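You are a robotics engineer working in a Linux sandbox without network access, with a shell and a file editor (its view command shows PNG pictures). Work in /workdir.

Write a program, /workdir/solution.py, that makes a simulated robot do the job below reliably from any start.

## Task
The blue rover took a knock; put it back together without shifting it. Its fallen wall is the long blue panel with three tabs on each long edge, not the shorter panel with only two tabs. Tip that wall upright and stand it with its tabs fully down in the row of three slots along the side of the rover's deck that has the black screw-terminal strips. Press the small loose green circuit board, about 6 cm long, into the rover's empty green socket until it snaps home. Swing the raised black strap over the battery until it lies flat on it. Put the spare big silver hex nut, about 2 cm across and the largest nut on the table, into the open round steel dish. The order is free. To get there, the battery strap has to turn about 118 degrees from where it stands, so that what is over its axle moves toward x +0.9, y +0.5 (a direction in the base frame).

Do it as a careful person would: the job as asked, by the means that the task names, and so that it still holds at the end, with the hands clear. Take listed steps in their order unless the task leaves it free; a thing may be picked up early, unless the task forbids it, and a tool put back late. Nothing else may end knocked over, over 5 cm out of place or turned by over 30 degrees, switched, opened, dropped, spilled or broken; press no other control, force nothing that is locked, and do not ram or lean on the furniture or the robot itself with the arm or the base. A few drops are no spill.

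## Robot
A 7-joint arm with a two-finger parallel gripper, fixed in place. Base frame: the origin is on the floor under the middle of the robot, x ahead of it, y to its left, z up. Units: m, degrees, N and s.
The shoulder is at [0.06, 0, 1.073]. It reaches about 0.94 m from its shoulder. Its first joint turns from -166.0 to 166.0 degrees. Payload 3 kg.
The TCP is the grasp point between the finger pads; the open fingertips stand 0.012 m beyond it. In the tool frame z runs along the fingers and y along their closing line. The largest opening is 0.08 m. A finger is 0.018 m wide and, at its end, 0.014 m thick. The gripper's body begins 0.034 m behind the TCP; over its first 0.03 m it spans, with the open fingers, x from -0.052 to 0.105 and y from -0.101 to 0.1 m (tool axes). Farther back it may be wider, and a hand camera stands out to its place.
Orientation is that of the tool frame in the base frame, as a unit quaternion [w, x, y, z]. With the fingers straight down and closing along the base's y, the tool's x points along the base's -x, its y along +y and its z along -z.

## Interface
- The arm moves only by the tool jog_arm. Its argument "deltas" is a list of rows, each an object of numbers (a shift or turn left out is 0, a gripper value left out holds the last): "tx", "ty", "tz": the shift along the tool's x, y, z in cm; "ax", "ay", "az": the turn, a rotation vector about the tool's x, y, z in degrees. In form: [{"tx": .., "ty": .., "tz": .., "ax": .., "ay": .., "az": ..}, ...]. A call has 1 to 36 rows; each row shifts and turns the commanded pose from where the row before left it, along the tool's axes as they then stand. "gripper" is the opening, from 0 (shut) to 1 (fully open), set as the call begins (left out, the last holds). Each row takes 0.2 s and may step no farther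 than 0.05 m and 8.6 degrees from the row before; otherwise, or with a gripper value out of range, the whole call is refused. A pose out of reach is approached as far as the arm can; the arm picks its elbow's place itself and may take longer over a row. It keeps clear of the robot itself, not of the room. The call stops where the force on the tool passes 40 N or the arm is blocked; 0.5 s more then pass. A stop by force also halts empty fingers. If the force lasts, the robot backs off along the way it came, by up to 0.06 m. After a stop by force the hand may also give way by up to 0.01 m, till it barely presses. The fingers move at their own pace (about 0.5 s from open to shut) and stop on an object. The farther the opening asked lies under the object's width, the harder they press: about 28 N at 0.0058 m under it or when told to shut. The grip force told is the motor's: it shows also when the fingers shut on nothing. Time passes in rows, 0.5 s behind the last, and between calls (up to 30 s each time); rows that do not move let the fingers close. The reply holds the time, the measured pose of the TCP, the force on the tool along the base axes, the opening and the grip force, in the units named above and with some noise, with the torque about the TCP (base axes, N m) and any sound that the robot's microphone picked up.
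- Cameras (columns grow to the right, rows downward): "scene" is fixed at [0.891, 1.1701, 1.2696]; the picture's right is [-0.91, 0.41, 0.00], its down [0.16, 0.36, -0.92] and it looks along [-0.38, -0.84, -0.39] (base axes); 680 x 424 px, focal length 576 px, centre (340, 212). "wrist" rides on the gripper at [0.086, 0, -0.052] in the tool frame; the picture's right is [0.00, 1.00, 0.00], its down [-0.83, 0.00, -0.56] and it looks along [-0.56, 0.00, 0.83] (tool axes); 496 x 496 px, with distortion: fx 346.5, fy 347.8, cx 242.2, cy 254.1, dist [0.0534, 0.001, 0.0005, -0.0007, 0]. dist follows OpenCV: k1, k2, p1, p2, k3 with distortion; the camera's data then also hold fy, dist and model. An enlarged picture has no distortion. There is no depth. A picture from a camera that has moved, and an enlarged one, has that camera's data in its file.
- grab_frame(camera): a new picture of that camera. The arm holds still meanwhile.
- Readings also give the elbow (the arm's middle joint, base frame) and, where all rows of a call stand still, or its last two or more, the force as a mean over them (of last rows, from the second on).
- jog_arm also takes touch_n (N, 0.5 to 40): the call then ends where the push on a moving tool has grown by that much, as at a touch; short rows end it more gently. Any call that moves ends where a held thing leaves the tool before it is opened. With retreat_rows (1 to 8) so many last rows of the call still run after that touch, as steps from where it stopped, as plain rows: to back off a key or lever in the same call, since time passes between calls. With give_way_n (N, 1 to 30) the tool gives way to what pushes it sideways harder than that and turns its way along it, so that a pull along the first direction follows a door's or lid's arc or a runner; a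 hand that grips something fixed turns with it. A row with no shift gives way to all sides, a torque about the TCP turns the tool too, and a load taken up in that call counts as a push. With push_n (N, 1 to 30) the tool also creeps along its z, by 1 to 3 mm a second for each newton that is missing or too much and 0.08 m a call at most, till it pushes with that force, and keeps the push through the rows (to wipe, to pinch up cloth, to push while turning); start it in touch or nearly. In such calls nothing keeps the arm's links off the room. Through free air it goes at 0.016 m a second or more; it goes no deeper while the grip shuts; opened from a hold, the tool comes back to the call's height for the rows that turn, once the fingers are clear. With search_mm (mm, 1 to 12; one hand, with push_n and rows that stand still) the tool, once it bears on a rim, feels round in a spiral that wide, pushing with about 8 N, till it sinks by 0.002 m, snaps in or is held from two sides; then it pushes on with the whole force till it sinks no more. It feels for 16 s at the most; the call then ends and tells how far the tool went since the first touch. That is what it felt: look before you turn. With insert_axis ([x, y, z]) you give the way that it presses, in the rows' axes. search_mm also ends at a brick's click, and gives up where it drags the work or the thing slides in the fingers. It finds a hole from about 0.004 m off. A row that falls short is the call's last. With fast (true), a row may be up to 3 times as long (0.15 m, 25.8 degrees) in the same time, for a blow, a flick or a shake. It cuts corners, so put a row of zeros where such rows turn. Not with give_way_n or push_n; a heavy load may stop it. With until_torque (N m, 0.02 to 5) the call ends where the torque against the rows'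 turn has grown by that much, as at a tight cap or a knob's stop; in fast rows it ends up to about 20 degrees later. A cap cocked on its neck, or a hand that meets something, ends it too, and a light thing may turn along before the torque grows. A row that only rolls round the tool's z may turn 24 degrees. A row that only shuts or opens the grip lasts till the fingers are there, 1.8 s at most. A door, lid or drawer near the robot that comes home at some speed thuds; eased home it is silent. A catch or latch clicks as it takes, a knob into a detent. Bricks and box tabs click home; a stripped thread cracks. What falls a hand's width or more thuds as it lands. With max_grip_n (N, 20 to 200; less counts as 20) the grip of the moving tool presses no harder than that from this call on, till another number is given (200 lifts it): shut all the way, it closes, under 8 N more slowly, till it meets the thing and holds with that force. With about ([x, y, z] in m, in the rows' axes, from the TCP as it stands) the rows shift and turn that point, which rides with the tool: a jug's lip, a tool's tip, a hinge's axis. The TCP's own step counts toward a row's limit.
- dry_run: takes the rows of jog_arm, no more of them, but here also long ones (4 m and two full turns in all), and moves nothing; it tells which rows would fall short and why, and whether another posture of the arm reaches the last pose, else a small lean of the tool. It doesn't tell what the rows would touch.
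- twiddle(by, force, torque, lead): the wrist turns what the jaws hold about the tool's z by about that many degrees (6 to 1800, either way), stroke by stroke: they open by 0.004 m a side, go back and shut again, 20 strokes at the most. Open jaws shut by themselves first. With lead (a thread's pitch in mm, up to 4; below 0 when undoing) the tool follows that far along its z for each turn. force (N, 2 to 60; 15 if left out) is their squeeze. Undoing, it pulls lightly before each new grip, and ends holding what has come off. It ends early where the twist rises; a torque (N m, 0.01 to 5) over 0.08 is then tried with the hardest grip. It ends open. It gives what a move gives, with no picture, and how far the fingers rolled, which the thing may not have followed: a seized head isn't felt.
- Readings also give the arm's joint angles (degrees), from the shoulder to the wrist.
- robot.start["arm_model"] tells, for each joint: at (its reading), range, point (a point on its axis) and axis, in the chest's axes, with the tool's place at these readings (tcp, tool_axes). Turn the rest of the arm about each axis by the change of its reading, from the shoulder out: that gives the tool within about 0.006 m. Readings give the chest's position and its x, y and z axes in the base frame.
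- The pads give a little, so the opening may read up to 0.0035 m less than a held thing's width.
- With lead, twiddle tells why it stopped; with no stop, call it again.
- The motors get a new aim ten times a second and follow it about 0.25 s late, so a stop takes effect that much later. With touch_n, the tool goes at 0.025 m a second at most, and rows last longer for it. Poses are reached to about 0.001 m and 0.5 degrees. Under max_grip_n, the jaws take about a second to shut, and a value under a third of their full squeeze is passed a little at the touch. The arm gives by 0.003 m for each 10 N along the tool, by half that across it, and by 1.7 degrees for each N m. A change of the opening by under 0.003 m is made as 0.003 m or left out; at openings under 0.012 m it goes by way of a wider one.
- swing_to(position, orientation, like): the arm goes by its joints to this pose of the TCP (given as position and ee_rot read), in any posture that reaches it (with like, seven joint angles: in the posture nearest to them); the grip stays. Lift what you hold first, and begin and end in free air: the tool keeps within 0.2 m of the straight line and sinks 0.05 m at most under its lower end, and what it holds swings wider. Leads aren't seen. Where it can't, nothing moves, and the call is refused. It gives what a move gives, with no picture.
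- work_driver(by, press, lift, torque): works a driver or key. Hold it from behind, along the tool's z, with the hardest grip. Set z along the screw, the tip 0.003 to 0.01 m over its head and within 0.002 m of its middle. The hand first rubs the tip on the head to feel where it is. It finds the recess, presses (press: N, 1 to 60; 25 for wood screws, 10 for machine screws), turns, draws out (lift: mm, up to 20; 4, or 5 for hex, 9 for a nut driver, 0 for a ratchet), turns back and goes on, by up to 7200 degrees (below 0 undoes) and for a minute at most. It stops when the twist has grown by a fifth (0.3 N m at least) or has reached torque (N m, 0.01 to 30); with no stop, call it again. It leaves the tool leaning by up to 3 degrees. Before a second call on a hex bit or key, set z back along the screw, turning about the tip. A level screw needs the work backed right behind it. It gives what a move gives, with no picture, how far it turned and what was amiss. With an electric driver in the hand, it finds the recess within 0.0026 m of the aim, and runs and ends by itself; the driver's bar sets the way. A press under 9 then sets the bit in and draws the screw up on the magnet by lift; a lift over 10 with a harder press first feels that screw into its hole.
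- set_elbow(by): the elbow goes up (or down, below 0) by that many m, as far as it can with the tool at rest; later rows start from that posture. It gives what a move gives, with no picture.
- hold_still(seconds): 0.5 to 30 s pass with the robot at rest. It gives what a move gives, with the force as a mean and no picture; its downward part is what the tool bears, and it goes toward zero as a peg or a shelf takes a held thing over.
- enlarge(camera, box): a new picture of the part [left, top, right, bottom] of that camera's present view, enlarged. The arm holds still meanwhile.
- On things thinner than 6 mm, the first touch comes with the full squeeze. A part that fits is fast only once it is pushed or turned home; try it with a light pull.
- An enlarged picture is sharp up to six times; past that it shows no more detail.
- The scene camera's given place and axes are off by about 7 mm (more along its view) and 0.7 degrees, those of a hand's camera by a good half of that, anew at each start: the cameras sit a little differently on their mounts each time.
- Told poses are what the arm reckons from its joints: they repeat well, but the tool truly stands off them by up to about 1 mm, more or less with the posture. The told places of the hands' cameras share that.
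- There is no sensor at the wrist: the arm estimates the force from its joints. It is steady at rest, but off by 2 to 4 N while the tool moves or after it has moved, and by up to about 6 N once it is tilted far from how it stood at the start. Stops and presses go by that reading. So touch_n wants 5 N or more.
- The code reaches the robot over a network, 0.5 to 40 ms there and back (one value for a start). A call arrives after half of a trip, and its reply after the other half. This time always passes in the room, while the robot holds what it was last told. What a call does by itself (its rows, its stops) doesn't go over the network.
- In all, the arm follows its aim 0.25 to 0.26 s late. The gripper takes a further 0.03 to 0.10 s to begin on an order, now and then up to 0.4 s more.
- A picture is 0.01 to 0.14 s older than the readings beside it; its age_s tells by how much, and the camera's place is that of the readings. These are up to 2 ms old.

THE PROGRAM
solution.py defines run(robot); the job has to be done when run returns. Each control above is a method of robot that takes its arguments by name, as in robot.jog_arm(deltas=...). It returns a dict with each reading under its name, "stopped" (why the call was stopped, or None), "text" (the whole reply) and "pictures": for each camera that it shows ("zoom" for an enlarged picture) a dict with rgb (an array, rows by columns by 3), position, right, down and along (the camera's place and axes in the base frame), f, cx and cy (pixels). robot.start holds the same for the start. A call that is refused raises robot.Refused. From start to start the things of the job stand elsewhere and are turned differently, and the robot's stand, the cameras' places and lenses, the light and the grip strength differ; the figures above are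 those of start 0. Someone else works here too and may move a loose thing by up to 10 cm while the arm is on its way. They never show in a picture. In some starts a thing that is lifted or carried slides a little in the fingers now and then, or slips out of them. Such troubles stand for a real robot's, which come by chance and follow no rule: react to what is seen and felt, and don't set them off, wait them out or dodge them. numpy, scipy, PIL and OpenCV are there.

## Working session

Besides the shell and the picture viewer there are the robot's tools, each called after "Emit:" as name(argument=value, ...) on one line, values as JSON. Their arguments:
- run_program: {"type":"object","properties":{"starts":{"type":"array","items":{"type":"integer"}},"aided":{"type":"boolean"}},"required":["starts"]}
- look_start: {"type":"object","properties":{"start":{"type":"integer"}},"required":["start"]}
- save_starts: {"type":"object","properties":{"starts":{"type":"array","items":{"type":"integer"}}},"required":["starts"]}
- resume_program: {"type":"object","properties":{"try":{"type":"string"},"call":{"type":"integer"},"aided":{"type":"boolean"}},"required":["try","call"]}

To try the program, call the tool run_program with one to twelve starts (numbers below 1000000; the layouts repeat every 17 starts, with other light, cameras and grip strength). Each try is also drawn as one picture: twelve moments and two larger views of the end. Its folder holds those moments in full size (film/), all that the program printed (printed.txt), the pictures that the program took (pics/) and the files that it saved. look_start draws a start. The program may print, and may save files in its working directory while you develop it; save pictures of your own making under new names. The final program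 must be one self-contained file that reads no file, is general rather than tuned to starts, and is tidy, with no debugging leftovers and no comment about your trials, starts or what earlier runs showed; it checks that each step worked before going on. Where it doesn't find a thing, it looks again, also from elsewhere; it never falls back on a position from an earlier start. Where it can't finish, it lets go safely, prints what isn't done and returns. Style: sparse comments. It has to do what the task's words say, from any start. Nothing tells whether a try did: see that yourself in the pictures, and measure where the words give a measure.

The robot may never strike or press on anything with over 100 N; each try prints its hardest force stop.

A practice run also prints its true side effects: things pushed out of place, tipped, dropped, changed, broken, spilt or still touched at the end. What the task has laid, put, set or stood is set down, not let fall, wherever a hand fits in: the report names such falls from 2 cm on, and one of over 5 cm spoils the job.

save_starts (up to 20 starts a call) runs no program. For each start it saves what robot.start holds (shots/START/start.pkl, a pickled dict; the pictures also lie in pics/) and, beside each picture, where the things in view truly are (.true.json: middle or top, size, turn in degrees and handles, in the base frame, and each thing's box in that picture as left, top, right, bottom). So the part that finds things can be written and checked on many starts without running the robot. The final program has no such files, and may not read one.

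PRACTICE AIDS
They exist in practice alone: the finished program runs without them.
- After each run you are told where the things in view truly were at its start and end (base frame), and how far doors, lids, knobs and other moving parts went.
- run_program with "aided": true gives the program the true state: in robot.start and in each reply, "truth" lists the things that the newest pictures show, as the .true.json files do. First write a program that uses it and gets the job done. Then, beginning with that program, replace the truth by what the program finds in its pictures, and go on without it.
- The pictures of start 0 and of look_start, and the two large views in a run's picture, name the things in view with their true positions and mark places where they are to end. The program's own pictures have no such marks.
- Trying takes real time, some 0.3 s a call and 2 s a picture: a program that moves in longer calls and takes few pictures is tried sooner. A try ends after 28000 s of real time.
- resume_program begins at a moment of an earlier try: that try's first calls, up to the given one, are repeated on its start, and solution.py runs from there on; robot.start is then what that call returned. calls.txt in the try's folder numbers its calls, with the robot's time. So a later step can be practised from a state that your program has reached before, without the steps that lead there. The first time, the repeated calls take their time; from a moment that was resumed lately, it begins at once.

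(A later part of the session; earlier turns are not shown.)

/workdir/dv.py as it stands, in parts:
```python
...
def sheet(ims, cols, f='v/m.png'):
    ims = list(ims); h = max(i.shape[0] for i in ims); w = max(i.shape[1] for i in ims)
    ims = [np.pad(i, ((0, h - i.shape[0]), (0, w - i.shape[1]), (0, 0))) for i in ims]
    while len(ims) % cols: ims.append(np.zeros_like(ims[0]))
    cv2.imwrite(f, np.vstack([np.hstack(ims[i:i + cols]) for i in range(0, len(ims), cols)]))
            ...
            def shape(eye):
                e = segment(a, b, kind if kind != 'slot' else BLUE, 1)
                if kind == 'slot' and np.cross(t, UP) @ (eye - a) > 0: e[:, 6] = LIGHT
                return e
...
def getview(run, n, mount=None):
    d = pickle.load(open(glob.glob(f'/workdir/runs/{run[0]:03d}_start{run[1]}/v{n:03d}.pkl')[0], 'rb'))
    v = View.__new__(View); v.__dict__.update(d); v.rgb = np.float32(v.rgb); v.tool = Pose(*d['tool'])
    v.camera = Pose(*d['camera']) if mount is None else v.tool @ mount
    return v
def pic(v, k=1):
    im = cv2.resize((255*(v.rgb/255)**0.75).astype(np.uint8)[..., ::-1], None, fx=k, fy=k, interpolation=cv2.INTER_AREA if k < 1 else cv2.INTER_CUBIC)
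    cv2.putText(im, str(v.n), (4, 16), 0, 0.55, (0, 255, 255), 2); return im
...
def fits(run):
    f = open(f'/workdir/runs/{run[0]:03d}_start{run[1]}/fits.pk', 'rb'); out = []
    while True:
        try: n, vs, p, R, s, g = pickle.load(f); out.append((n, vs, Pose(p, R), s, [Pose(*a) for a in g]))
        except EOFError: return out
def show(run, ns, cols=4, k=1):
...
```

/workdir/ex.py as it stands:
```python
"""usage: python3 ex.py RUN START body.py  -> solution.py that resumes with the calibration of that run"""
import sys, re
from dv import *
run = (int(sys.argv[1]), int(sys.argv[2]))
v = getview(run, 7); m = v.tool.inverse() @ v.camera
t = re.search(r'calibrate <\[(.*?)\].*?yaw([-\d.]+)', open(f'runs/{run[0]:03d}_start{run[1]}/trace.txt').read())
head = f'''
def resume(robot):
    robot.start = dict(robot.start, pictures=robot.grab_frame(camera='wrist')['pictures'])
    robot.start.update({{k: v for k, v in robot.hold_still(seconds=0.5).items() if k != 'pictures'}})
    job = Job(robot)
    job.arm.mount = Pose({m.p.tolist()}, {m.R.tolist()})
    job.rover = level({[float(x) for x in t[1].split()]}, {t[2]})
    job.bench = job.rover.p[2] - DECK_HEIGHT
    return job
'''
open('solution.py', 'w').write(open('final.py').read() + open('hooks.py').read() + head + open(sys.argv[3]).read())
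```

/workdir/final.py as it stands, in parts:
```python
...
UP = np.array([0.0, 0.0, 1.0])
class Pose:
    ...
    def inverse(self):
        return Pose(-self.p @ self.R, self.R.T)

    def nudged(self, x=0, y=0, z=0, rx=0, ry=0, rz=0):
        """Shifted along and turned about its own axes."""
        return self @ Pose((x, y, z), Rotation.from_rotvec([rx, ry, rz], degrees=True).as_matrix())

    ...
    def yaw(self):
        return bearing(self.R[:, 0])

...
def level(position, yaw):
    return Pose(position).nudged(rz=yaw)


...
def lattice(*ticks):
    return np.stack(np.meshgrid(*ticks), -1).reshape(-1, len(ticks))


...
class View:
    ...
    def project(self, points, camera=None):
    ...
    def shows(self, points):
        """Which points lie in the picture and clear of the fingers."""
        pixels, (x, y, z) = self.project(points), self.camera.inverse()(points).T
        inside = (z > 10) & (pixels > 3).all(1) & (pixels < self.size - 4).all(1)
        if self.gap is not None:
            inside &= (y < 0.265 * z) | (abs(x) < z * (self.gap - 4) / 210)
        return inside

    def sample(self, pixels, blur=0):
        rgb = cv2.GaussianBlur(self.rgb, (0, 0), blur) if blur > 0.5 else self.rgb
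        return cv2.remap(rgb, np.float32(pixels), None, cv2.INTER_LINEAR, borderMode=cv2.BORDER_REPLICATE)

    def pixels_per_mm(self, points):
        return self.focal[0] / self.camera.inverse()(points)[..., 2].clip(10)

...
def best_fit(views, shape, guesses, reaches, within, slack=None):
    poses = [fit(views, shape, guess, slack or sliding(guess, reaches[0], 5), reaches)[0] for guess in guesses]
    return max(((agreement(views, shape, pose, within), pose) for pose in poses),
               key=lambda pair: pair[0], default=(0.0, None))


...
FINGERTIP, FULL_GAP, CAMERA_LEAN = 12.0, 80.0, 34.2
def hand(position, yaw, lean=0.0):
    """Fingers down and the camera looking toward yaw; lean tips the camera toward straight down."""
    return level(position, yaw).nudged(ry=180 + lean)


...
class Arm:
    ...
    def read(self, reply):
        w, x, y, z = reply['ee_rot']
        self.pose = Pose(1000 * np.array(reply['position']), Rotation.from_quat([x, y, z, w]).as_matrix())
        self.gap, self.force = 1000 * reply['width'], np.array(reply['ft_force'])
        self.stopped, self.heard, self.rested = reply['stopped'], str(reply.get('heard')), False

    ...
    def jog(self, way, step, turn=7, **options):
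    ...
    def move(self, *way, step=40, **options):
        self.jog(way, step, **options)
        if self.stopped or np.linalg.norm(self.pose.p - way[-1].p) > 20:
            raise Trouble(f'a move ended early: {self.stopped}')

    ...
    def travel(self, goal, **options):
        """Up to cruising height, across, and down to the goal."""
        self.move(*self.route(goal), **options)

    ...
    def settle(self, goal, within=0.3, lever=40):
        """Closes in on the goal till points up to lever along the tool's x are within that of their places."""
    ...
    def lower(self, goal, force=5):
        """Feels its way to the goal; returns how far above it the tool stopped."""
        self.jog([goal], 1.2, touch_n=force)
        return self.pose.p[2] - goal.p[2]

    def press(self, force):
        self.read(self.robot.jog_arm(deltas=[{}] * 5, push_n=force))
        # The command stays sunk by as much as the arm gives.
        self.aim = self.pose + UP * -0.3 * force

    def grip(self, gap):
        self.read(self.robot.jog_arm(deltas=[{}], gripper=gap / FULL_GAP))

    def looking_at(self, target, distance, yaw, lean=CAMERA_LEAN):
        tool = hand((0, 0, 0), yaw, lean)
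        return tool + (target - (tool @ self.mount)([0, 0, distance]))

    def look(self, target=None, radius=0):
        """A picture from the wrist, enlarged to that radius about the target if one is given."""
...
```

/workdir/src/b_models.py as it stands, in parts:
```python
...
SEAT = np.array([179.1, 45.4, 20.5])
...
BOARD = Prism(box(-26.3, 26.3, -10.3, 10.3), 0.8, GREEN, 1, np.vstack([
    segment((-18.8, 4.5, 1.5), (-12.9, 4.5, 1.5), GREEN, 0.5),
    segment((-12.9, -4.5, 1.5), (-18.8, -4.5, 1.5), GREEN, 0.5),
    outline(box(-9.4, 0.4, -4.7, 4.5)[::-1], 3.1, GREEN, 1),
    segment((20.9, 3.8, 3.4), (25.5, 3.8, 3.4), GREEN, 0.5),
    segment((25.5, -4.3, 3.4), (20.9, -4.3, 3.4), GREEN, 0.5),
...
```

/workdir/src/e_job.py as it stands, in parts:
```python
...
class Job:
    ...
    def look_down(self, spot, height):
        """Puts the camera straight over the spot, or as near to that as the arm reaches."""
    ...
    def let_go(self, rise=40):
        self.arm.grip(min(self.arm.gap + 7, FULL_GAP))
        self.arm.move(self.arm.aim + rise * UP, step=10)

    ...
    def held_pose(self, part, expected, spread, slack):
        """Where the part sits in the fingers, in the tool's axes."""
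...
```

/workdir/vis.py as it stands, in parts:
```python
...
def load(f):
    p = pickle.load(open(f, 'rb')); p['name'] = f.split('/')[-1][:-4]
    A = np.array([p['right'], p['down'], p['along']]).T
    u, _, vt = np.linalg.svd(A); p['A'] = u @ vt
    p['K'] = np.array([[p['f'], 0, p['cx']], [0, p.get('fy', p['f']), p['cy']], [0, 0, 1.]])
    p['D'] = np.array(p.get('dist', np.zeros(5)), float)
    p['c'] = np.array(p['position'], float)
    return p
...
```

```bash
cd /workdir && cat > x1.py <<'E'
def run(robot):
    job = resume(robot); arm = job.arm
    print(arm.pose.p, arm.gap)
    p0 = arm.aim
    for i in range(8):
        for d in ((0, 0, -35), (0, 0, 0)):
            arm.jog([p0 + d], 10)
            if arm.stopped or arm.gap < 10: print('lost', i, d, arm.pose.p, arm.stopped); break
        else: continue
        break
    print(arm.gap)
    job.look_down(job.rover(SEAT), 200); arm.look(job.rover(SEAT), 50)
E
python3 ex.py 15 5 x1.py
```

```text
(no output)
```

Emit:
resume_program(try="015_start5", call=91)

```text
start 5: the program ran to its end; ended at 124 s after 7 calls; force stops 0; side effects: none; picture: runs/017_start5/film.png
truly, at the start (base frame, m): slotted wall panel middle [0.234, 0.482, 0.746], turned -60.0 degrees; rover chassis middle [0.539, 0.393, 0.805], turned 120.0 degrees; battery strap middle [0.575, 0.234, 0.88], turned to 120.0 degrees (shut -3.0, open 170.0); nut middle [0.368, 0.58, 0.744], turned 135.0 degrees; steel parts dish middle [0.32, 0.685, 0.752], turned 142.0 degrees; motor nut middle [0.552, 0.179, 0.827], turned 120.0 degrees; motor nut middle [0.538, 0.205, 0.827], turned 120.0 degrees; motor nut middle [0.575, 0.19, 0.827], turned 120.0 degrees; motor nut middle [0.559, 0.219, 0.827], turned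 120.0 degrees; drive wheel middle [0.52, 0.177, 0.778], turned to 0.0 degrees (shut 0.0, open 360.0); balance wire middle [0.657, 0.121, 0.798]; balance wire middle [0.66, 0.121, 0.799]; balance board middle [0.626, -0.004, 0.744], turned 135.0 degrees; balance wire middle [0.663, 0.123, 0.798]; balance wire middle [0.665, 0.124, 0.798]; balance board lead middle [0.66, -0.032, 0.746]
truly, at the end (base frame, m): slotted wall panel middle [0.234, 0.482, 0.746], turned -60.0 degrees; rover chassis middle [0.539, 0.393, 0.805], turned 120.0 degrees; battery strap middle [0.616, 0.257, 0.852], turned to -0.4 degrees (shut -3.0, open 170.0); nut middle [0.32, 0.685, 0.751], turned 135.0 degrees; steel parts dish middle [0.32, 0.686, 0.752], turned 143.0 degrees; controller module middle [0.604, 0.376, 0.85], turned 121.0 degrees; rover battery middle [0.6, 0.271, 0.839], turned 120.0 degrees; motor nut middle [0.673, 0.281, 0.827], turned 120.0 degrees; caster nut middle [0.566, 0.389, 0.827], turned 120.0 degrees; motor nut middle [0.697, 0.293, 0.827], turned 120.0 degrees; motor nut middle [0.688, 0.253, 0.827], turned 120.0 degrees; caster nut middle [0.518, 0.361, 0.827], turned 120.0 degrees; motor nut middle [0.712, 0.267, 0.827], turned 120.0 degrees; timber stand middle [0.595, 0.286, 0.776], turned 120.0 degrees; motor nut middle [0.575, 0.19, 0.827], turned 120.0 degrees; motor nut middle [0.538, 0.205, 0.827], turned 120.0 degrees
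truly, parts that move: battery strap turns from -3 (shut) to 170 (open) degrees: 120 at the start, -0.4 to 120 on the way, -0.4 at the end; drive wheel turns from 0 (shut) to 360 (open) degrees: 0 at the start, 0 to 0 on the way, 0 at the end; work lamp switch slides from 0 (shut) to 8 (open) mm: 8 at the start, 8 to 8 on the way, 8 at the end; reverse switch slides from 0 (shut) to 3 (open) mm: 0 at the start, 0 to 0 on the way, 0 at the end; light switch slides from 0 (shut) to 3 (open) mm: 0 at the start, 0 to 0 on the way, 0 at the end; test button slides from 0 (shut) to 1 (open) mm: -0 at the start, -0 to -0 on the way, -0 at the end
[605.2 377.  914.5] 19.599999999999998
lost 0 (0, 0, -35) [605.2 377.1 879.7] stopped in row 4: the held thing left the tool; the commanded pose is now the measured one
0.0
```

```bash
cd /workdir && grep -n "grab_frame\|enlarge" runs/015_start3/calls.txt | tail -6; cat > x1.py <<'E'
def run(robot):
    job = resume(robot); arm = job.arm
    p0 = arm.aim; A = arm.look()
    held = Pose((5, 0, 32), [(-1, 0, 0), (0, 0, -1), (0, -1, 0)])
    for i in range(10):
        arm.jog([p0 + (30, 20, 60), p0 + (60, -40, 60), p0 + (0, 0, 60), p0] * 2, 25)
        if arm.stopped or arm.gap < 10: print('lost', i, arm.pose.p, arm.stopped); break
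        h = job.held_pose(job.wall, held, [(x, y) for x in (0, -4, 4) for y in (0, -4)], (3, 3, 1, 0, 0.3, 2))
        print(i, h.p, (held.inverse() @ h).twist)
    job.look_down(p0.p * [1, 1, 0] + 740 * UP, 300) if arm.gap < 10 else None; arm.look()
E
python3 ex.py 15 3 x1.py
```

```text
106:106 137.9 s grab_frame
117:117 155.1 s grab_frame
118:118 155.3 s enlarge
123:123 167.1 s grab_frame
129:129 174.5 s grab_frame
132:132 180.7 s grab_frame
```

Emit:
resume_program(try="015_start3", call=129)

```text
start 3: the program ran to its end; ended at 167 s after 15 calls; force stops 0; side effects: none; picture: runs/018_start3/film.png
truly, at the start (base frame, m): slotted wall panel middle [0.269, 0.447, 0.746], turned -60.0 degrees; far deck slots top [0.508, 0.211, 0.812], turned 120.0 degrees; rover chassis middle [0.574, 0.358, 0.805], turned 120.0 degrees; battery strap middle [0.61, 0.198, 0.88], turned to 120.0 degrees (shut -3.0, open 170.0); nut middle [0.403, 0.544, 0.744], turned 135.0 degrees; steel parts dish middle [0.359, 0.651, 0.752], turned -41.0 degrees; work lamp switch middle [0.113, 0.515, 0.774], slid to 0.008 (shut 0.0, open 0.008); alcohol pad tin middle [0.184, 0.651, 0.749], turned 135.0 degrees; work lamp cord middle [0.077, 0.63, 0.754]; work lamp plug middle [-0.002, 0.641, 0.782], turned 135.0 degrees; brass wool middle [0.17, 0.735, 0.76], slid to -0.0 (shut 0.0, open 0.011); brass wool pot middle [0.17, 0.735, 0.752], turned 135.0 degrees; nail brush middle [0.297, 0.735, 0.757], turned -155.0 degrees; soldering station plug middle [-0.076, 0.716, 0.782], turned 135.0 degrees; controller module middle [0.446, 0.474, 0.742], turned 135.0 degrees; wire offcut middle [0.379, 0.716, 0.741], turned -116.0 degrees
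truly, at the end (base frame, m): slotted wall panel middle [0.269, 0.447, 0.746], turned -60.0 degrees; rover chassis middle [0.574, 0.358, 0.805], turned 120.0 degrees; battery strap middle [0.651, 0.222, 0.852], turned to -0.4 degrees (shut -3.0, open 170.0); nut middle [0.36, 0.651, 0.751], turned 135.0 degrees; steel parts dish middle [0.359, 0.651, 0.752], turned -41.0 degrees; work lamp switch middle [0.113, 0.515, 0.774], slid to 0.008 (shut 0.0, open 0.008); alcohol pad tin middle [0.184, 0.651, 0.749], turned 135.0 degrees; work lamp cord middle [0.077, 0.63, 0.754]; work lamp plug middle [-0.002, 0.641, 0.782], turned 135.0 degrees; brass wool middle [0.17, 0.735, 0.76], slid to -0.0 (shut 0.0, open 0.011); brass wool pot middle [0.17, 0.735, 0.752], turned 135.0 degrees; nail brush middle [0.297, 0.735, 0.757], turned -155.0 degrees; soldering station plug middle [-0.076, 0.716, 0.782], turned 135.0 degrees; soldering iron rest middle [0.163, 0.841, 0.763], turned 135.0 degrees; soldering station cord middle [-0.027, 0.793, 0.759]; soldering iron middle [0.161, 0.84, 0.775], turned 135.0 degrees
truly, parts that move: battery strap turns from -3 (shut) to 170 (open) degrees: 120 at the start, -0.4 to 120 on the way, -0.4 at the end; work lamp switch slides from 0 (shut) to 8 (open) mm: 8 at the start, 8 to 8 on the way, 8 at the end; brass wool slides from 0 (shut) to 11 (open) mm: -0 at the start, -0 to -0 on the way, -0 at the end; glue gun trigger slides from 0 (shut) to 8 (open) mm: -0 at the start, -0 to -0 on the way, -0 at the end; glue gun switch slides from 0 (shut) to 8 (open) mm: 0 at the start, 0 to 0 on the way, 0 at the end
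lost 0 [149.5 573.4 861.7] None
```

```bash
cd /workdir && ls runs/015_start3/film runs/017_start5/*.pkl; cat > t1.py <<'E'
from dv import *
ims=[pic(getview((17,5),0),1.5), pic(getview((15,2),17),1.5)]
a=cv2.imread('runs/015_start3/film.png')[600:1000,0:640]
ims.append(cv2.resize(a[100:330,140:440],None,fx=2.4,fy=2.4,interpolation=cv2.INTER_CUBIC))
ims.append(pic(getview((15,2),34) if 0 else getview((15,7),34),1.5))
sheet(ims,2)
E
python3 t1.py
```

```text
runs/017_start5/v000.pkl

runs/015_start3/film:
00_0s.png
01_13s.png
02_33s.png
03_51s.png
04_68s.png
05_94s.png
06_113s.png
07_136s.png
08_163s.png
09_192s.png
10_226s.png
11_257s.png
```

View /workdir/v/m.png

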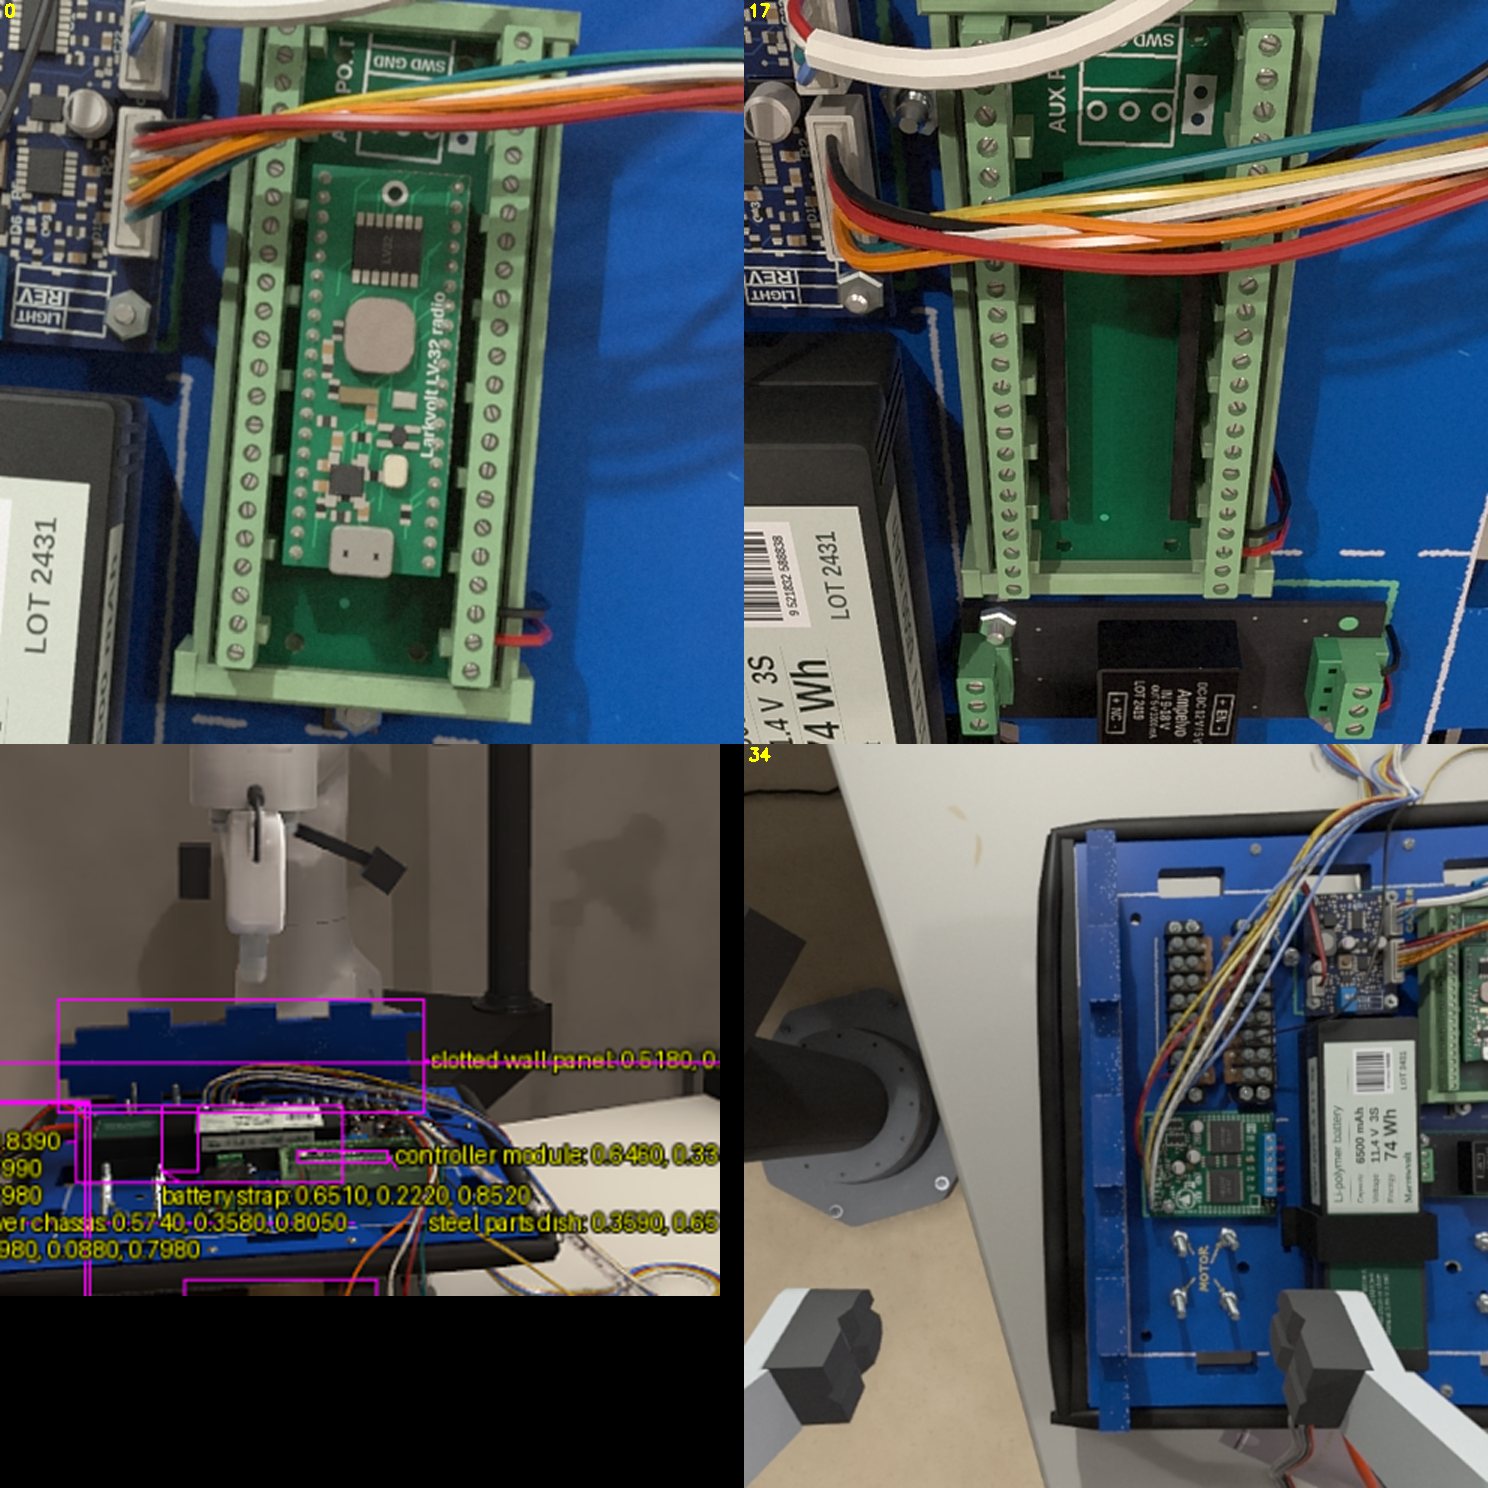

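```bash
cd /workdir && cat >> dv.py <<'E'

import re
def rover_of(run):
    t = re.search(r'calibrate <\[(.*?)\].*?yaw([-\d.]+)', open(f'/workdir/runs/{run[0]:03d}_start{run[1]}/trace.txt').read())
    return level([float(x) for x in t[1].split()], float(t[2]))
def ortho(v, rover, z, vr, ur, k=2, grid=50):
    vs, us = np.arange(vr[0], vr[1], 1 / k), np.arange(ur[1], ur[0], -1 / k)
    P = rover(lattice(vs, us, [z])); im = v.sample(v.project(P).reshape(len(us), len(vs), 2))
    im = (255 * (im / 255).clip(0, 1) ** 0.75).astype(np.uint8)[..., ::-1].copy(); im[~v.shows(P).reshape(im.shape[:2])] = 0
    for a in range(-1000, 1000, grid):
        x, y = int((a - vr[0]) * k), int((ur[1] - a) * k)
        cv2.putText(im, str(a), (x + 2, 12), 0, 0.45, (0, 255, 255), 1); cv2.putText(im, str(a), (2, y - 2), 0, 0.45, (0, 255, 255), 1)
        for b in range(-1000, 1000, grid): cv2.drawMarker(im, (x, int((ur[1] - b) * k)), (0, 255, 255), cv2.MARKER_CROSS, 7)
    return im
E
cat > t1.py <<'E'
from dv import *
run=(15,2); R=rover_of(run); m=getview(run,7); m=m.tool.inverse()@m.camera
sheet([ortho(getview(run,3,m),R,20,(-50,310),(-170,190),2.5), ortho(getview(run,26),R,-85,(-220,330),(-80,560),1.4)],2)
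E
python3 t1.py
```

```text
(no output)
```

View /workdir/v/m.png

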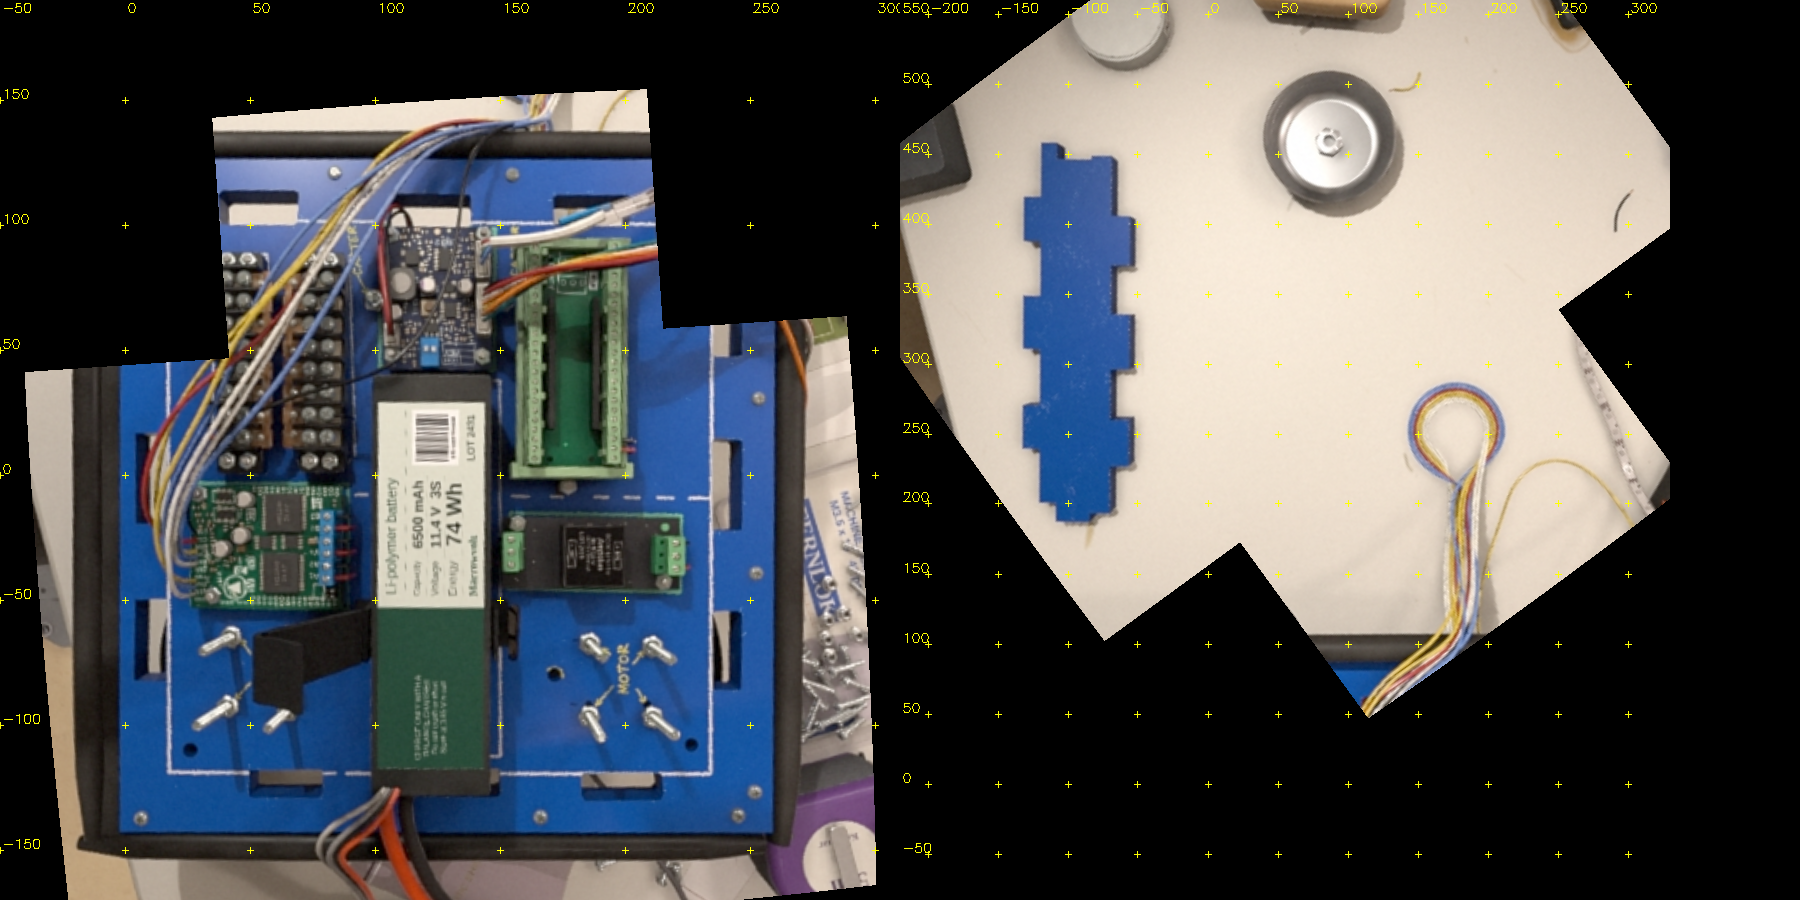

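```bash
cd /workdir && grep -n "enlarge" runs/014_start0/calls.txt | sed -n 7,14p | tr '\n' ';'; cat > xb.py <<'E'
def truth(robot, name='controller module'):
    t = [x for x in robot.grab_frame(camera='wrist').get('truth', []) if x['name'] == name]
    return t[0] if t else None
def see(job, seat, tag):
    arm = job.arm; views = []
    for yaw, lean in ((-90, 0), (0, 0), (-90, 34)):
        arm.cruise = 900
        arm.travel(arm.looking_at(seat.p, 170, job.rover.yaw + yaw, lean), gripper=1.0); views.append(arm.look(seat.p, 45))
    g = [seat.nudged(x=x, z=2, rz=180) for x in (-9, -6, -3, 0, 3)]
    s, p = best_fit(views, BOARD, g, (3, 2, 1.2, 0.7), 0.35, (3, 2, 2, 8, 5, 3))
    e = seat.inverse() @ p.nudged(rz=180); t = truth(arm.robot)
    print(tag, f'{s:.2f}', e.p, e.twist, 'true', t and seat.inverse()(1000 * np.array(t['middle'])), t and t.get('turn', t))
    return p
def drag(job, seat, p, force=4):
    arm = job.arm
    d = (seat.p - p.p) * [1, 1, 0]
    thumb = hand(p.p + UP * (FINGERTIP + 3), job.rover.yaw - 90)
    arm.travel(thumb + 20 * UP, gripper=0.0)
    arm.settle(thumb + 4 * UP, 0.5, 0); print('touch', arm.lower(thumb + -6 * UP), arm.force)
    arm.press(force); z = arm.aim
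    arm.jog([z + d], 1); print('dragged', arm.pose.p - thumb.p, d, arm.force, arm.heard)
    arm.move(arm.aim + 20 * UP, step=10)
def push(job, seat):
    arm = job.arm
    thumb = hand(seat.p + UP * (FINGERTIP + 4), job.rover.yaw - 90)
    arm.travel(thumb + 20 * UP, gripper=0.0)
    arm.settle(thumb + 6 * UP, 0.5, 0); arm.lower(thumb + -4 * UP)
    for force in (10, 15, 20, 25):
        arm.press(force); print(force, arm.pose.p[2], arm.heard)
        if 'snap' in arm.heard: break
    arm.move(arm.aim + 20 * UP, step=10)
def put(job, du, dv, h=0, yaw=0):
    arm = job.arm
    seat = job.rover.nudged(-0.46, 0.31) @ level(SEAT, 90)
    place = hand(seat((du, -dv, 0)) + UP * (14.5 + h), job.rover.yaw - 90 + yaw)
    arm.settle(place + 5 * UP, 0.35, 25)
    if h == 0: print('touch', arm.lower(place + -4 * UP), arm.pose.p[2])
    job.let_go(25)
    return seat
E
cat xb.py - > x1.py <<'E'
def run(robot):
    job = resume(robot); arm = job.arm
    seat = put(job, -6, 0)
    p = see(job, seat, 'placed')
    drag(job, seat, p)
    p = see(job, seat, 'dragged')
    push(job, seat)
    see(job, seat, 'pushed')
E
python3 ex.py 14 0 x1.py
```

```text
77:77 104.1 s enlarge;82:82 108.6 s enlarge;86:86 113.1 s enlarge;92:92 121.0 s enlarge;95:95 126.9 s enlarge;121:121 156.8 s enlarge;122:122 156.8 s enlarge;127:127 160.9 s enlarge;
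```

Emit:
resume_program(try="014_start0", call=95, aided=true)

```text
start 0: the program crashed; ended at 154 s after 23 calls; force stops 0; side effects: none; picture: runs/019_start0/film.png
truly, at the start (base frame, m): slotted wall panel middle [0.269, 0.518, 0.746], turned -60.0 degrees; far deck slots top [0.508, 0.282, 0.812], turned 120.0 degrees; rover chassis middle [0.574, 0.429, 0.805], turned 120.0 degrees; battery strap middle [0.61, 0.269, 0.88], turned to 120.0 degrees (shut -3.0, open 170.0); nut middle [0.403, 0.615, 0.744], turned 135.0 degrees; steel parts dish middle [0.322, 0.7, 0.752], turned -138.0 degrees; work lamp switch middle [0.113, 0.585, 0.774], slid to 0.008 (shut 0.0, open 0.008); work lamp cord middle [0.077, 0.701, 0.754]
truly, at the end (base frame, m): slotted wall panel middle [0.269, 0.518, 0.746], turned -60.0 degrees; rover chassis middle [0.574, 0.429, 0.805], turned 120.0 degrees; battery strap middle [0.651, 0.293, 0.852], turned to -0.4 degrees (shut -3.0, open 170.0); nut middle [0.323, 0.7, 0.751], turned 135.0 degrees; steel parts dish middle [0.324, 0.7, 0.752], turned -138.0 degrees; controller module middle [0.642, 0.406, 0.848], turned 121.0 degrees; rover battery middle [0.636, 0.307, 0.839], turned 120.0 degrees; reverse switch middle [0.588, 0.389, 0.837], slid to 0.0 (shut 0.0, open 0.003); light switch middle [0.585, 0.388, 0.837], slid to 0.0 (shut 0.0, open 0.003); caster nut middle [0.601, 0.425, 0.827], turned 120.0 degrees; motor nut middle [0.708, 0.316, 0.827], turned 120.0 degrees; test button middle [0.577, 0.404, 0.835], slid to -0.0 (shut 0.0, open 0.001); motor nut middle [0.732, 0.329, 0.827], turned 120.0 degrees; caster nut middle [0.553, 0.397, 0.827], turned 120.0 degrees; timber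 stand middle [0.63, 0.321, 0.776], turned 120.0 degrees; drive wheel middle [0.764, 0.33, 0.778], turned to 0.0 degrees (shut 0.0, open 360.0)
truly, parts that move: battery strap turns from -3 (shut) to 170 (open) degrees: 120 at the start, -0.4 to 120 on the way, -0.4 at the end; work lamp switch slides from 0 (shut) to 8 (open) mm: 8 at the start, 8 to 8 on the way, 8 at the end; drive wheel turns from 0 (shut) to 360 (open) degrees: 0 at the start, 0 to 0 on the way, 0 at the end; drive wheel turns from 0 (shut) to 360 (open) degrees: 0 at the start, 0 to 0 on the way, 0 at the end; drive wheel turns from 0 (shut) to 360 (open) degrees: 0 at the start, 0 to 0 on the way, 0 at the end; glue gun trigger slides from 0 (shut) to 8 (open) mm: -0 at the start, -0 to -0 on the way, -0 at the end; glue gun switch slides from 0 (shut) to 8 (open) mm: 0 at the start, 0 to 0 on the way, 0 at the end; reverse switch slides from 0 (shut) to 3 (open) mm: -0 at the start, -0 to -0 on the way, 0 at the end
touch 4.199999999999932 860.1999999999999
Traceback (most recent call last):
  File "solution.py", line 955, in run
    p = see(job, seat, 'placed')
  File "solution.py", line 924, in see
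    print(tag, f'{s:.2f}', e.p, e.twist, 'true', t and seat.inverse()(1000 * np.array(t['middle'])), t and t.get('turn', t))
                                                                                      ~^^^^^^^^^^
KeyError: 'middle'
```

```bash
cd /workdir && grep -l "controller" shots/*/pics/*.true.json | head -1 | xargs python3 -c "
import json,sys
d=json.load(open(sys.argv[1])); d=d if isinstance(d,list) else d['things']
print([x for x in d if 'controller' in str(x) or 'wall' in str(x)])"; python3 - <<'E'
from dv import *
show((19,0),range(3),3); print(open('runs/019_start0/trace.txt').read())
E
```

```text
[{'name': 'slotted wall panel', 'centre': [0.269, 0.518, 0.746], 'size': [0.262, 0.013, 0.073], 'yaw': -60.0, 'tilt': 90, 'foot_top_z': [0.74, 0.753], 'box': [443, 252, 594, 313]}, {'name': 'controller module', 'centre': [0.446, 0.544, 0.742], 'size': [0.053, 0.021, 0.005], 'yaw': 135.0, 'tilt': 0, 'foot_top_z': [0.74, 0.745], 'box': [424, 312, 458, 326]}]
v-1 settle err [ 0.18 -0.09 -0.4 ] [ 0.01  0.26 -0.21]
v-1 lower 4.20 err [ 0.41 -0.08 -4.2 ] [ 0.01  0.26 -0.21] at [641.9 406.9 860.2] F[ 0.7 -0.2  0.6] gap 19.4  stopped in row 8: the force on the tool changed by as much a
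v-1 grip (26.40) at [641.9 406.9 860.2] F[0.8 0.  0.4] gap 26.6  
   fit board v0 0.58 <[641.99 406.78 846.23] z[-0.05 -0.08  1.  ] yaw-59.30>
```

View /workdir/v/m.png

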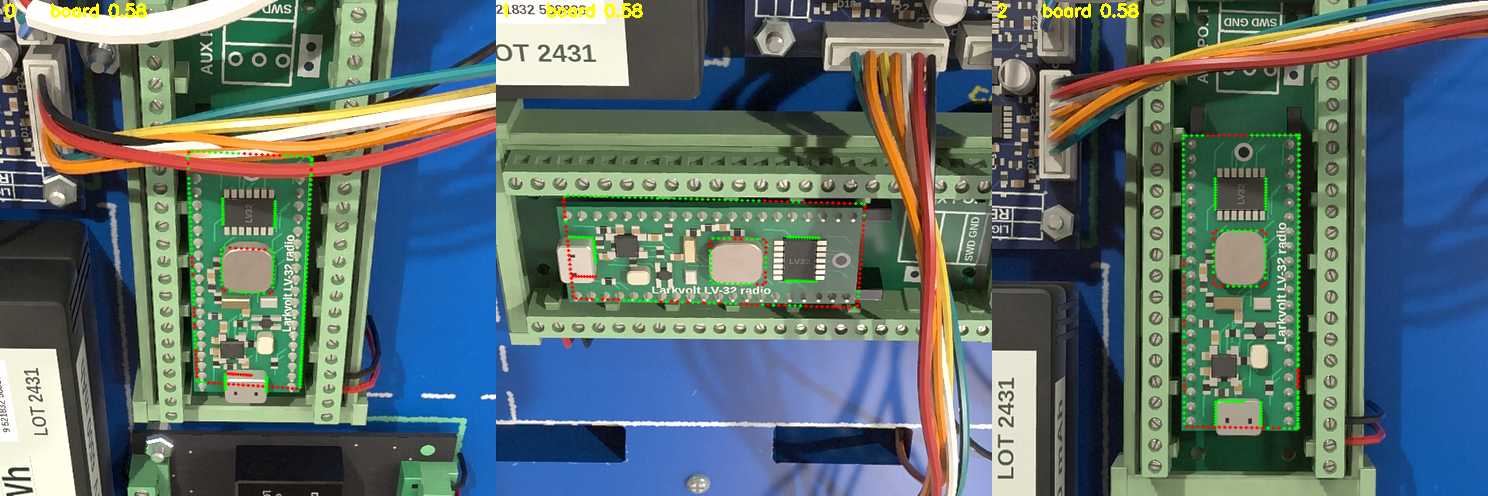

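```bash
cd /workdir && python3 - <<'E'
s=open('xb.py').read()
a=s.index("    g = [seat.nudged(x=x"); b=s.index("def drag")
s=s[:a]+'''    t = truth(arm.robot); c = 1000 * np.array(t['centre'])
    print(tag, 'true', seat.inverse()(c).round(1), t['yaw'], t['tilt'], t['foot_top_z'])
    return level(c - 1.5 * UP, t['yaw'])
'''+s[b:]
open('xb.py','w').write(s)
E
cat xb.py - > x1.py <<'E'
def run(robot):
    job = resume(robot); arm = job.arm
    seat = put(job, -6, 0)
    p = see(job, seat, 'placed')
    drag(job, seat, p)
    p = see(job, seat, 'dragged')
    push(job, seat)
    see(job, seat, 'pushed')
E
python3 ex.py 14 0 x1.py
```

```text
(no output)
```

Emit:
resume_program(try="014_start0", call=95, aided=true)

```text
start 0: the program ran to its end; ended at 205 s after 61 calls; force stops 0; side effects: none; picture: runs/020_start0/film.png
truly, at the start (base frame, m): slotted wall panel middle [0.269, 0.518, 0.746], turned -60.0 degrees; far deck slots top [0.508, 0.282, 0.812], turned 120.0 degrees; rover chassis middle [0.574, 0.429, 0.805], turned 120.0 degrees; battery strap middle [0.61, 0.269, 0.88], turned to 120.0 degrees (shut -3.0, open 170.0); nut middle [0.403, 0.615, 0.744], turned 135.0 degrees; steel parts dish middle [0.322, 0.7, 0.752], turned -138.0 degrees; work lamp switch middle [0.113, 0.585, 0.774], slid to 0.008 (shut 0.0, open 0.008); work lamp cord middle [0.077, 0.701, 0.754]
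truly, at the end (base frame, m): slotted wall panel middle [0.269, 0.518, 0.746], turned -60.0 degrees; rover chassis middle [0.575, 0.429, 0.805], turned 120.0 degrees; battery strap middle [0.651, 0.293, 0.852], turned to -0.4 degrees (shut -3.0, open 170.0); nut middle [0.323, 0.7, 0.751], turned 135.0 degrees; steel parts dish middle [0.324, 0.7, 0.752], turned -138.0 degrees; controller module middle [0.643, 0.407, 0.848], turned 120.0 degrees; rover battery middle [0.636, 0.307, 0.839], turned 120.0 degrees; reverse switch middle [0.588, 0.39, 0.837], slid to 0.0 (shut 0.0, open 0.003); light switch middle [0.585, 0.388, 0.837], slid to 0.0 (shut 0.0, open 0.003); caster nut middle [0.602, 0.425, 0.827], turned 120.0 degrees; motor nut middle [0.708, 0.316, 0.827], turned 120.0 degrees; test button middle [0.577, 0.404, 0.835], slid to -0.0 (shut 0.0, open 0.001); motor nut middle [0.732, 0.329, 0.827], turned 120.0 degrees; caster nut middle [0.553, 0.397, 0.827], turned 120.0 degrees; timber stand middle [0.63, 0.322, 0.776], turned 120.0 degrees; drive wheel middle [0.764, 0.33, 0.778], turned to 0.0 degrees (shut 0.0, open 360.0)
truly, parts that move: battery strap turns from -3 (shut) to 170 (open) degrees: 120 at the start, -0.4 to 120 on the way, -0.4 at the end; work lamp switch slides from 0 (shut) to 8 (open) mm: 8 at the start, 8 to 8 on the way, 8 at the end; reverse switch slides from 0 (shut) to 3 (open) mm: -0 at the start, -0 to -0 on the way, 0 at the end; light switch slides from 0 (shut) to 3 (open) mm: -0 at the start, -0 to -0 on the way, 0 at the end; test button slides from 0 (shut) to 1 (open) mm: -0 at the start, -0 to -0 on the way, -0 at the end; drive wheel turns from 0 (shut) to 360 (open) degrees: 0 at the start, 0 to 0 on the way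, 0 at the end
touch 4.199999999999932 860.1999999999999
placed true [-6.4  0.4  2.5] 120.0 0 [0.846, 0.851]
touch 7.0 [ 2.1  0.5 -0.6]
dragged [-1.5  4.   1. ] [-2.87  5.76 -0.  ] [ 2.8 -2.9  3.8] None
dragged true [-5.6 -0.1  2.5] 120.0 0 [0.846, 0.851]
10 862.3 None
15 862.1999999999999 None
20 862.1 None
25 862.1 None
pushed true [-6.1 -0.9  2.5] 120.0 0 [0.846, 0.851]
```

```bash
cd /workdir && cat >> xb.py <<'E'
def regrasp(job, p, dx=0, gap=30):
    arm = job.arm
    g = hand(level(p.p, job.rover.yaw + 90)((dx, 0, FINGERTIP)), job.rover.yaw - 90)
    arm.travel(g + 20 * UP, gripper=gap / 80)
    arm.settle(g + 6 * UP, 0.5, 0); print('touch', arm.lower(g + -4 * UP), arm.pose.p[2])
    arm.grip(0); print('gap', arm.gap)
    arm.move(arm.aim + 6 * UP, step=3); print('gap', arm.gap); arm.look(arm.pose((0, 0, 12)), 38)
E
cat xb.py - > x1.py <<'E'
def run(robot):
    job = resume(robot); arm = job.arm
    seat = put(job, -6, 0)
    p = see(job, seat, 'placed')
    regrasp(job, p)
    seat = put(job, 0, 0)
    p = see(job, seat, 'replaced')
    push(job, seat)
    see(job, seat, 'pushed')
E
python3 ex.py 14 0 x1.py
```

```text
(no output)
```

Emit:
resume_program(try="014_start0", call=95, aided=true)

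```text
start 0: the program ran to its end; ended at 208 s after 66 calls; force stops 0; side effects: none; picture: runs/021_start0/film.png
truly, at the start (base frame, m): slotted wall panel middle [0.269, 0.518, 0.746], turned -60.0 degrees; far deck slots top [0.508, 0.282, 0.812], turned 120.0 degrees; rover chassis middle [0.574, 0.429, 0.805], turned 120.0 degrees; battery strap middle [0.61, 0.269, 0.88], turned to 120.0 degrees (shut -3.0, open 170.0); nut middle [0.403, 0.615, 0.744], turned 135.0 degrees; steel parts dish middle [0.322, 0.7, 0.752], turned -138.0 degrees; work lamp switch middle [0.113, 0.585, 0.774], slid to 0.008 (shut 0.0, open 0.008); work lamp cord middle [0.077, 0.701, 0.754]
truly, at the end (base frame, m): slotted wall panel middle [0.269, 0.518, 0.746], turned -60.0 degrees; rover chassis middle [0.574, 0.429, 0.805], turned 120.0 degrees; battery strap middle [0.651, 0.293, 0.852], turned to -0.4 degrees (shut -3.0, open 170.0); nut middle [0.323, 0.7, 0.751], turned 135.0 degrees; steel parts dish middle [0.324, 0.7, 0.752], turned -138.0 degrees; controller module middle [0.64, 0.411, 0.849], turned 124.0 degrees; rover battery middle [0.636, 0.307, 0.839], turned 120.0 degrees; reverse switch middle [0.588, 0.39, 0.837], slid to 0.0 (shut 0.0, open 0.003); light switch middle [0.585, 0.388, 0.837], slid to 0.0 (shut 0.0, open 0.003); caster nut middle [0.601, 0.425, 0.827], turned 120.0 degrees; motor nut middle [0.708, 0.316, 0.827], turned 120.0 degrees; test button middle [0.577, 0.404, 0.835], slid to -0.0 (shut 0.0, open 0.001); motor nut middle [0.732, 0.329, 0.827], turned 120.0 degrees; caster nut middle [0.553, 0.397, 0.827], turned 120.0 degrees; timber stand middle [0.63, 0.321, 0.776], turned 120.0 degrees; drive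 wheel middle [0.764, 0.33, 0.778], turned to 0.0 degrees (shut 0.0, open 360.0)
truly, parts that move: battery strap turns from -3 (shut) to 170 (open) degrees: 120 at the start, -0.4 to 120 on the way, -0.4 at the end; work lamp switch slides from 0 (shut) to 8 (open) mm: 8 at the start, 8 to 8 on the way, 8 at the end; reverse switch slides from 0 (shut) to 3 (open) mm: -0 at the start, -0 to -0 on the way, 0 at the end; light switch slides from 0 (shut) to 3 (open) mm: -0 at the start, -0 to -0 on the way, 0 at the end; test button slides from 0 (shut) to 1 (open) mm: -0 at the start, -0 to -0 on the way, -0 at the end; drive wheel turns from 0 (shut) to 360 (open) degrees: 0 at the start, 0 to 0 on the way, 0 at the end
touch 4.199999999999932 860.1999999999999
placed true [-6.4  0.4  2.5] 120.0 0 [0.846, 0.851]
touch 5.900000000000091 860.4000000000001
gap 7.9
gap 7.9
touch 5.600000000000023 861.6
replaced true [-1.6 -1.2  4.5] 124.0 0 [0.847, 0.852]
10 863.7 None
15 863.1999999999999 None
20 862.4000000000001 snap
pushed true [-1.1 -0.4  3.5] 124.0 0 [0.846, 0.851]
```

```bash
cd /workdir && cat > t2.py <<'E'
from dv import *
SIFT=cv2.SIFT_create(contrastThreshold=0.02)
def features(view):
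    grey=cv2.cvtColor(np.uint8(255*(view.rgb/255)**0.6),cv2.COLOR_RGB2GRAY)
    k,d=SIFT.detectAndCompute(grey,None)
    return np.array([p.pt for p in k])-0.25,d
def learn(view,pose):
    px,d=features(view)
    cam=pose.inverse()@view.camera
    rays=np.c_[(px-view.centre)/view.focal,np.ones(len(px))]@cam.R.T
    P=cam.p+rays*((1.2-cam.p[2])/rays[:,2])[:,None]
    ok=(abs(P[:,0])<25)&(abs(P[:,1])<9.5)
    return P[ok],d[ok]
def pairs(model,view):
    px,d=features(view)
    m=[a for a,b in cv2.BFMatcher().knnMatch(model[1],d,k=2) if a.distance<0.8*b.distance]
    return model[0][[a.queryIdx for a in m]],px[[a.trainIdx for a in m]]
F=fits((14,0))
for ref in (19,20):
    pose=[f for f in F if f[1]==[ref]][0][2]
    model=learn(getview((14,0),ref),pose); print('ref',ref,len(model[0]),getview((14,0),ref).pixels_per_mm(pose.p))
    for run,n in (((14,0),20),((14,0),21),((14,0),22),((20,0),0),((20,0),1),((20,0),2),((21,0),3),((21,0),4),((21,0),5),((21,0),6),((14,0),17),((14,0),34)):
        v=getview(run,n); t=time.time(); P,px=pairs(model,v)
        if len(P)<4: print(run,n,len(P)); continue
        H,inl=cv2.findHomography(P[:,:2],px,cv2.RANSAC,5)
        print(run,n,len(P),inl.sum(),round(time.time()-t,2))
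E
python3 t2.py
```

```text
ref 19 399 5.278673796488559
(14, 0) 20 70 58 0.05
(14, 0) 21 28 11 0.05
(14, 0) 22 22 12 0.06
(20, 0) 0 72 52 0.07
(20, 0) 1 52 37 0.07
(20, 0) 2 112 90 0.07
(21, 0) 3 19 7 0.06
(21, 0) 4 60 43 0.07
(21, 0) 5 53 40 0.07
(21, 0) 6 119 94 0.07
(14, 0) 17 5 4 0.07
(14, 0) 34 12 5 0.07
ref 20 443 6.524692978877801
(14, 0) 20 443 443 0.05
(14, 0) 21 48 30 0.05
(14, 0) 22 57 38 0.06
(20, 0) 0 129 91 0.07
(20, 0) 1 26 10 0.07
(20, 0) 2 45 36 0.07
(21, 0) 3 33 10 0.06
(21, 0) 4 114 77 0.07
(21, 0) 5 17 7 0.07
(21, 0) 6 54 37 0.07
(14, 0) 17 4 4 0.06
(14, 0) 34 11 6 0.07
```

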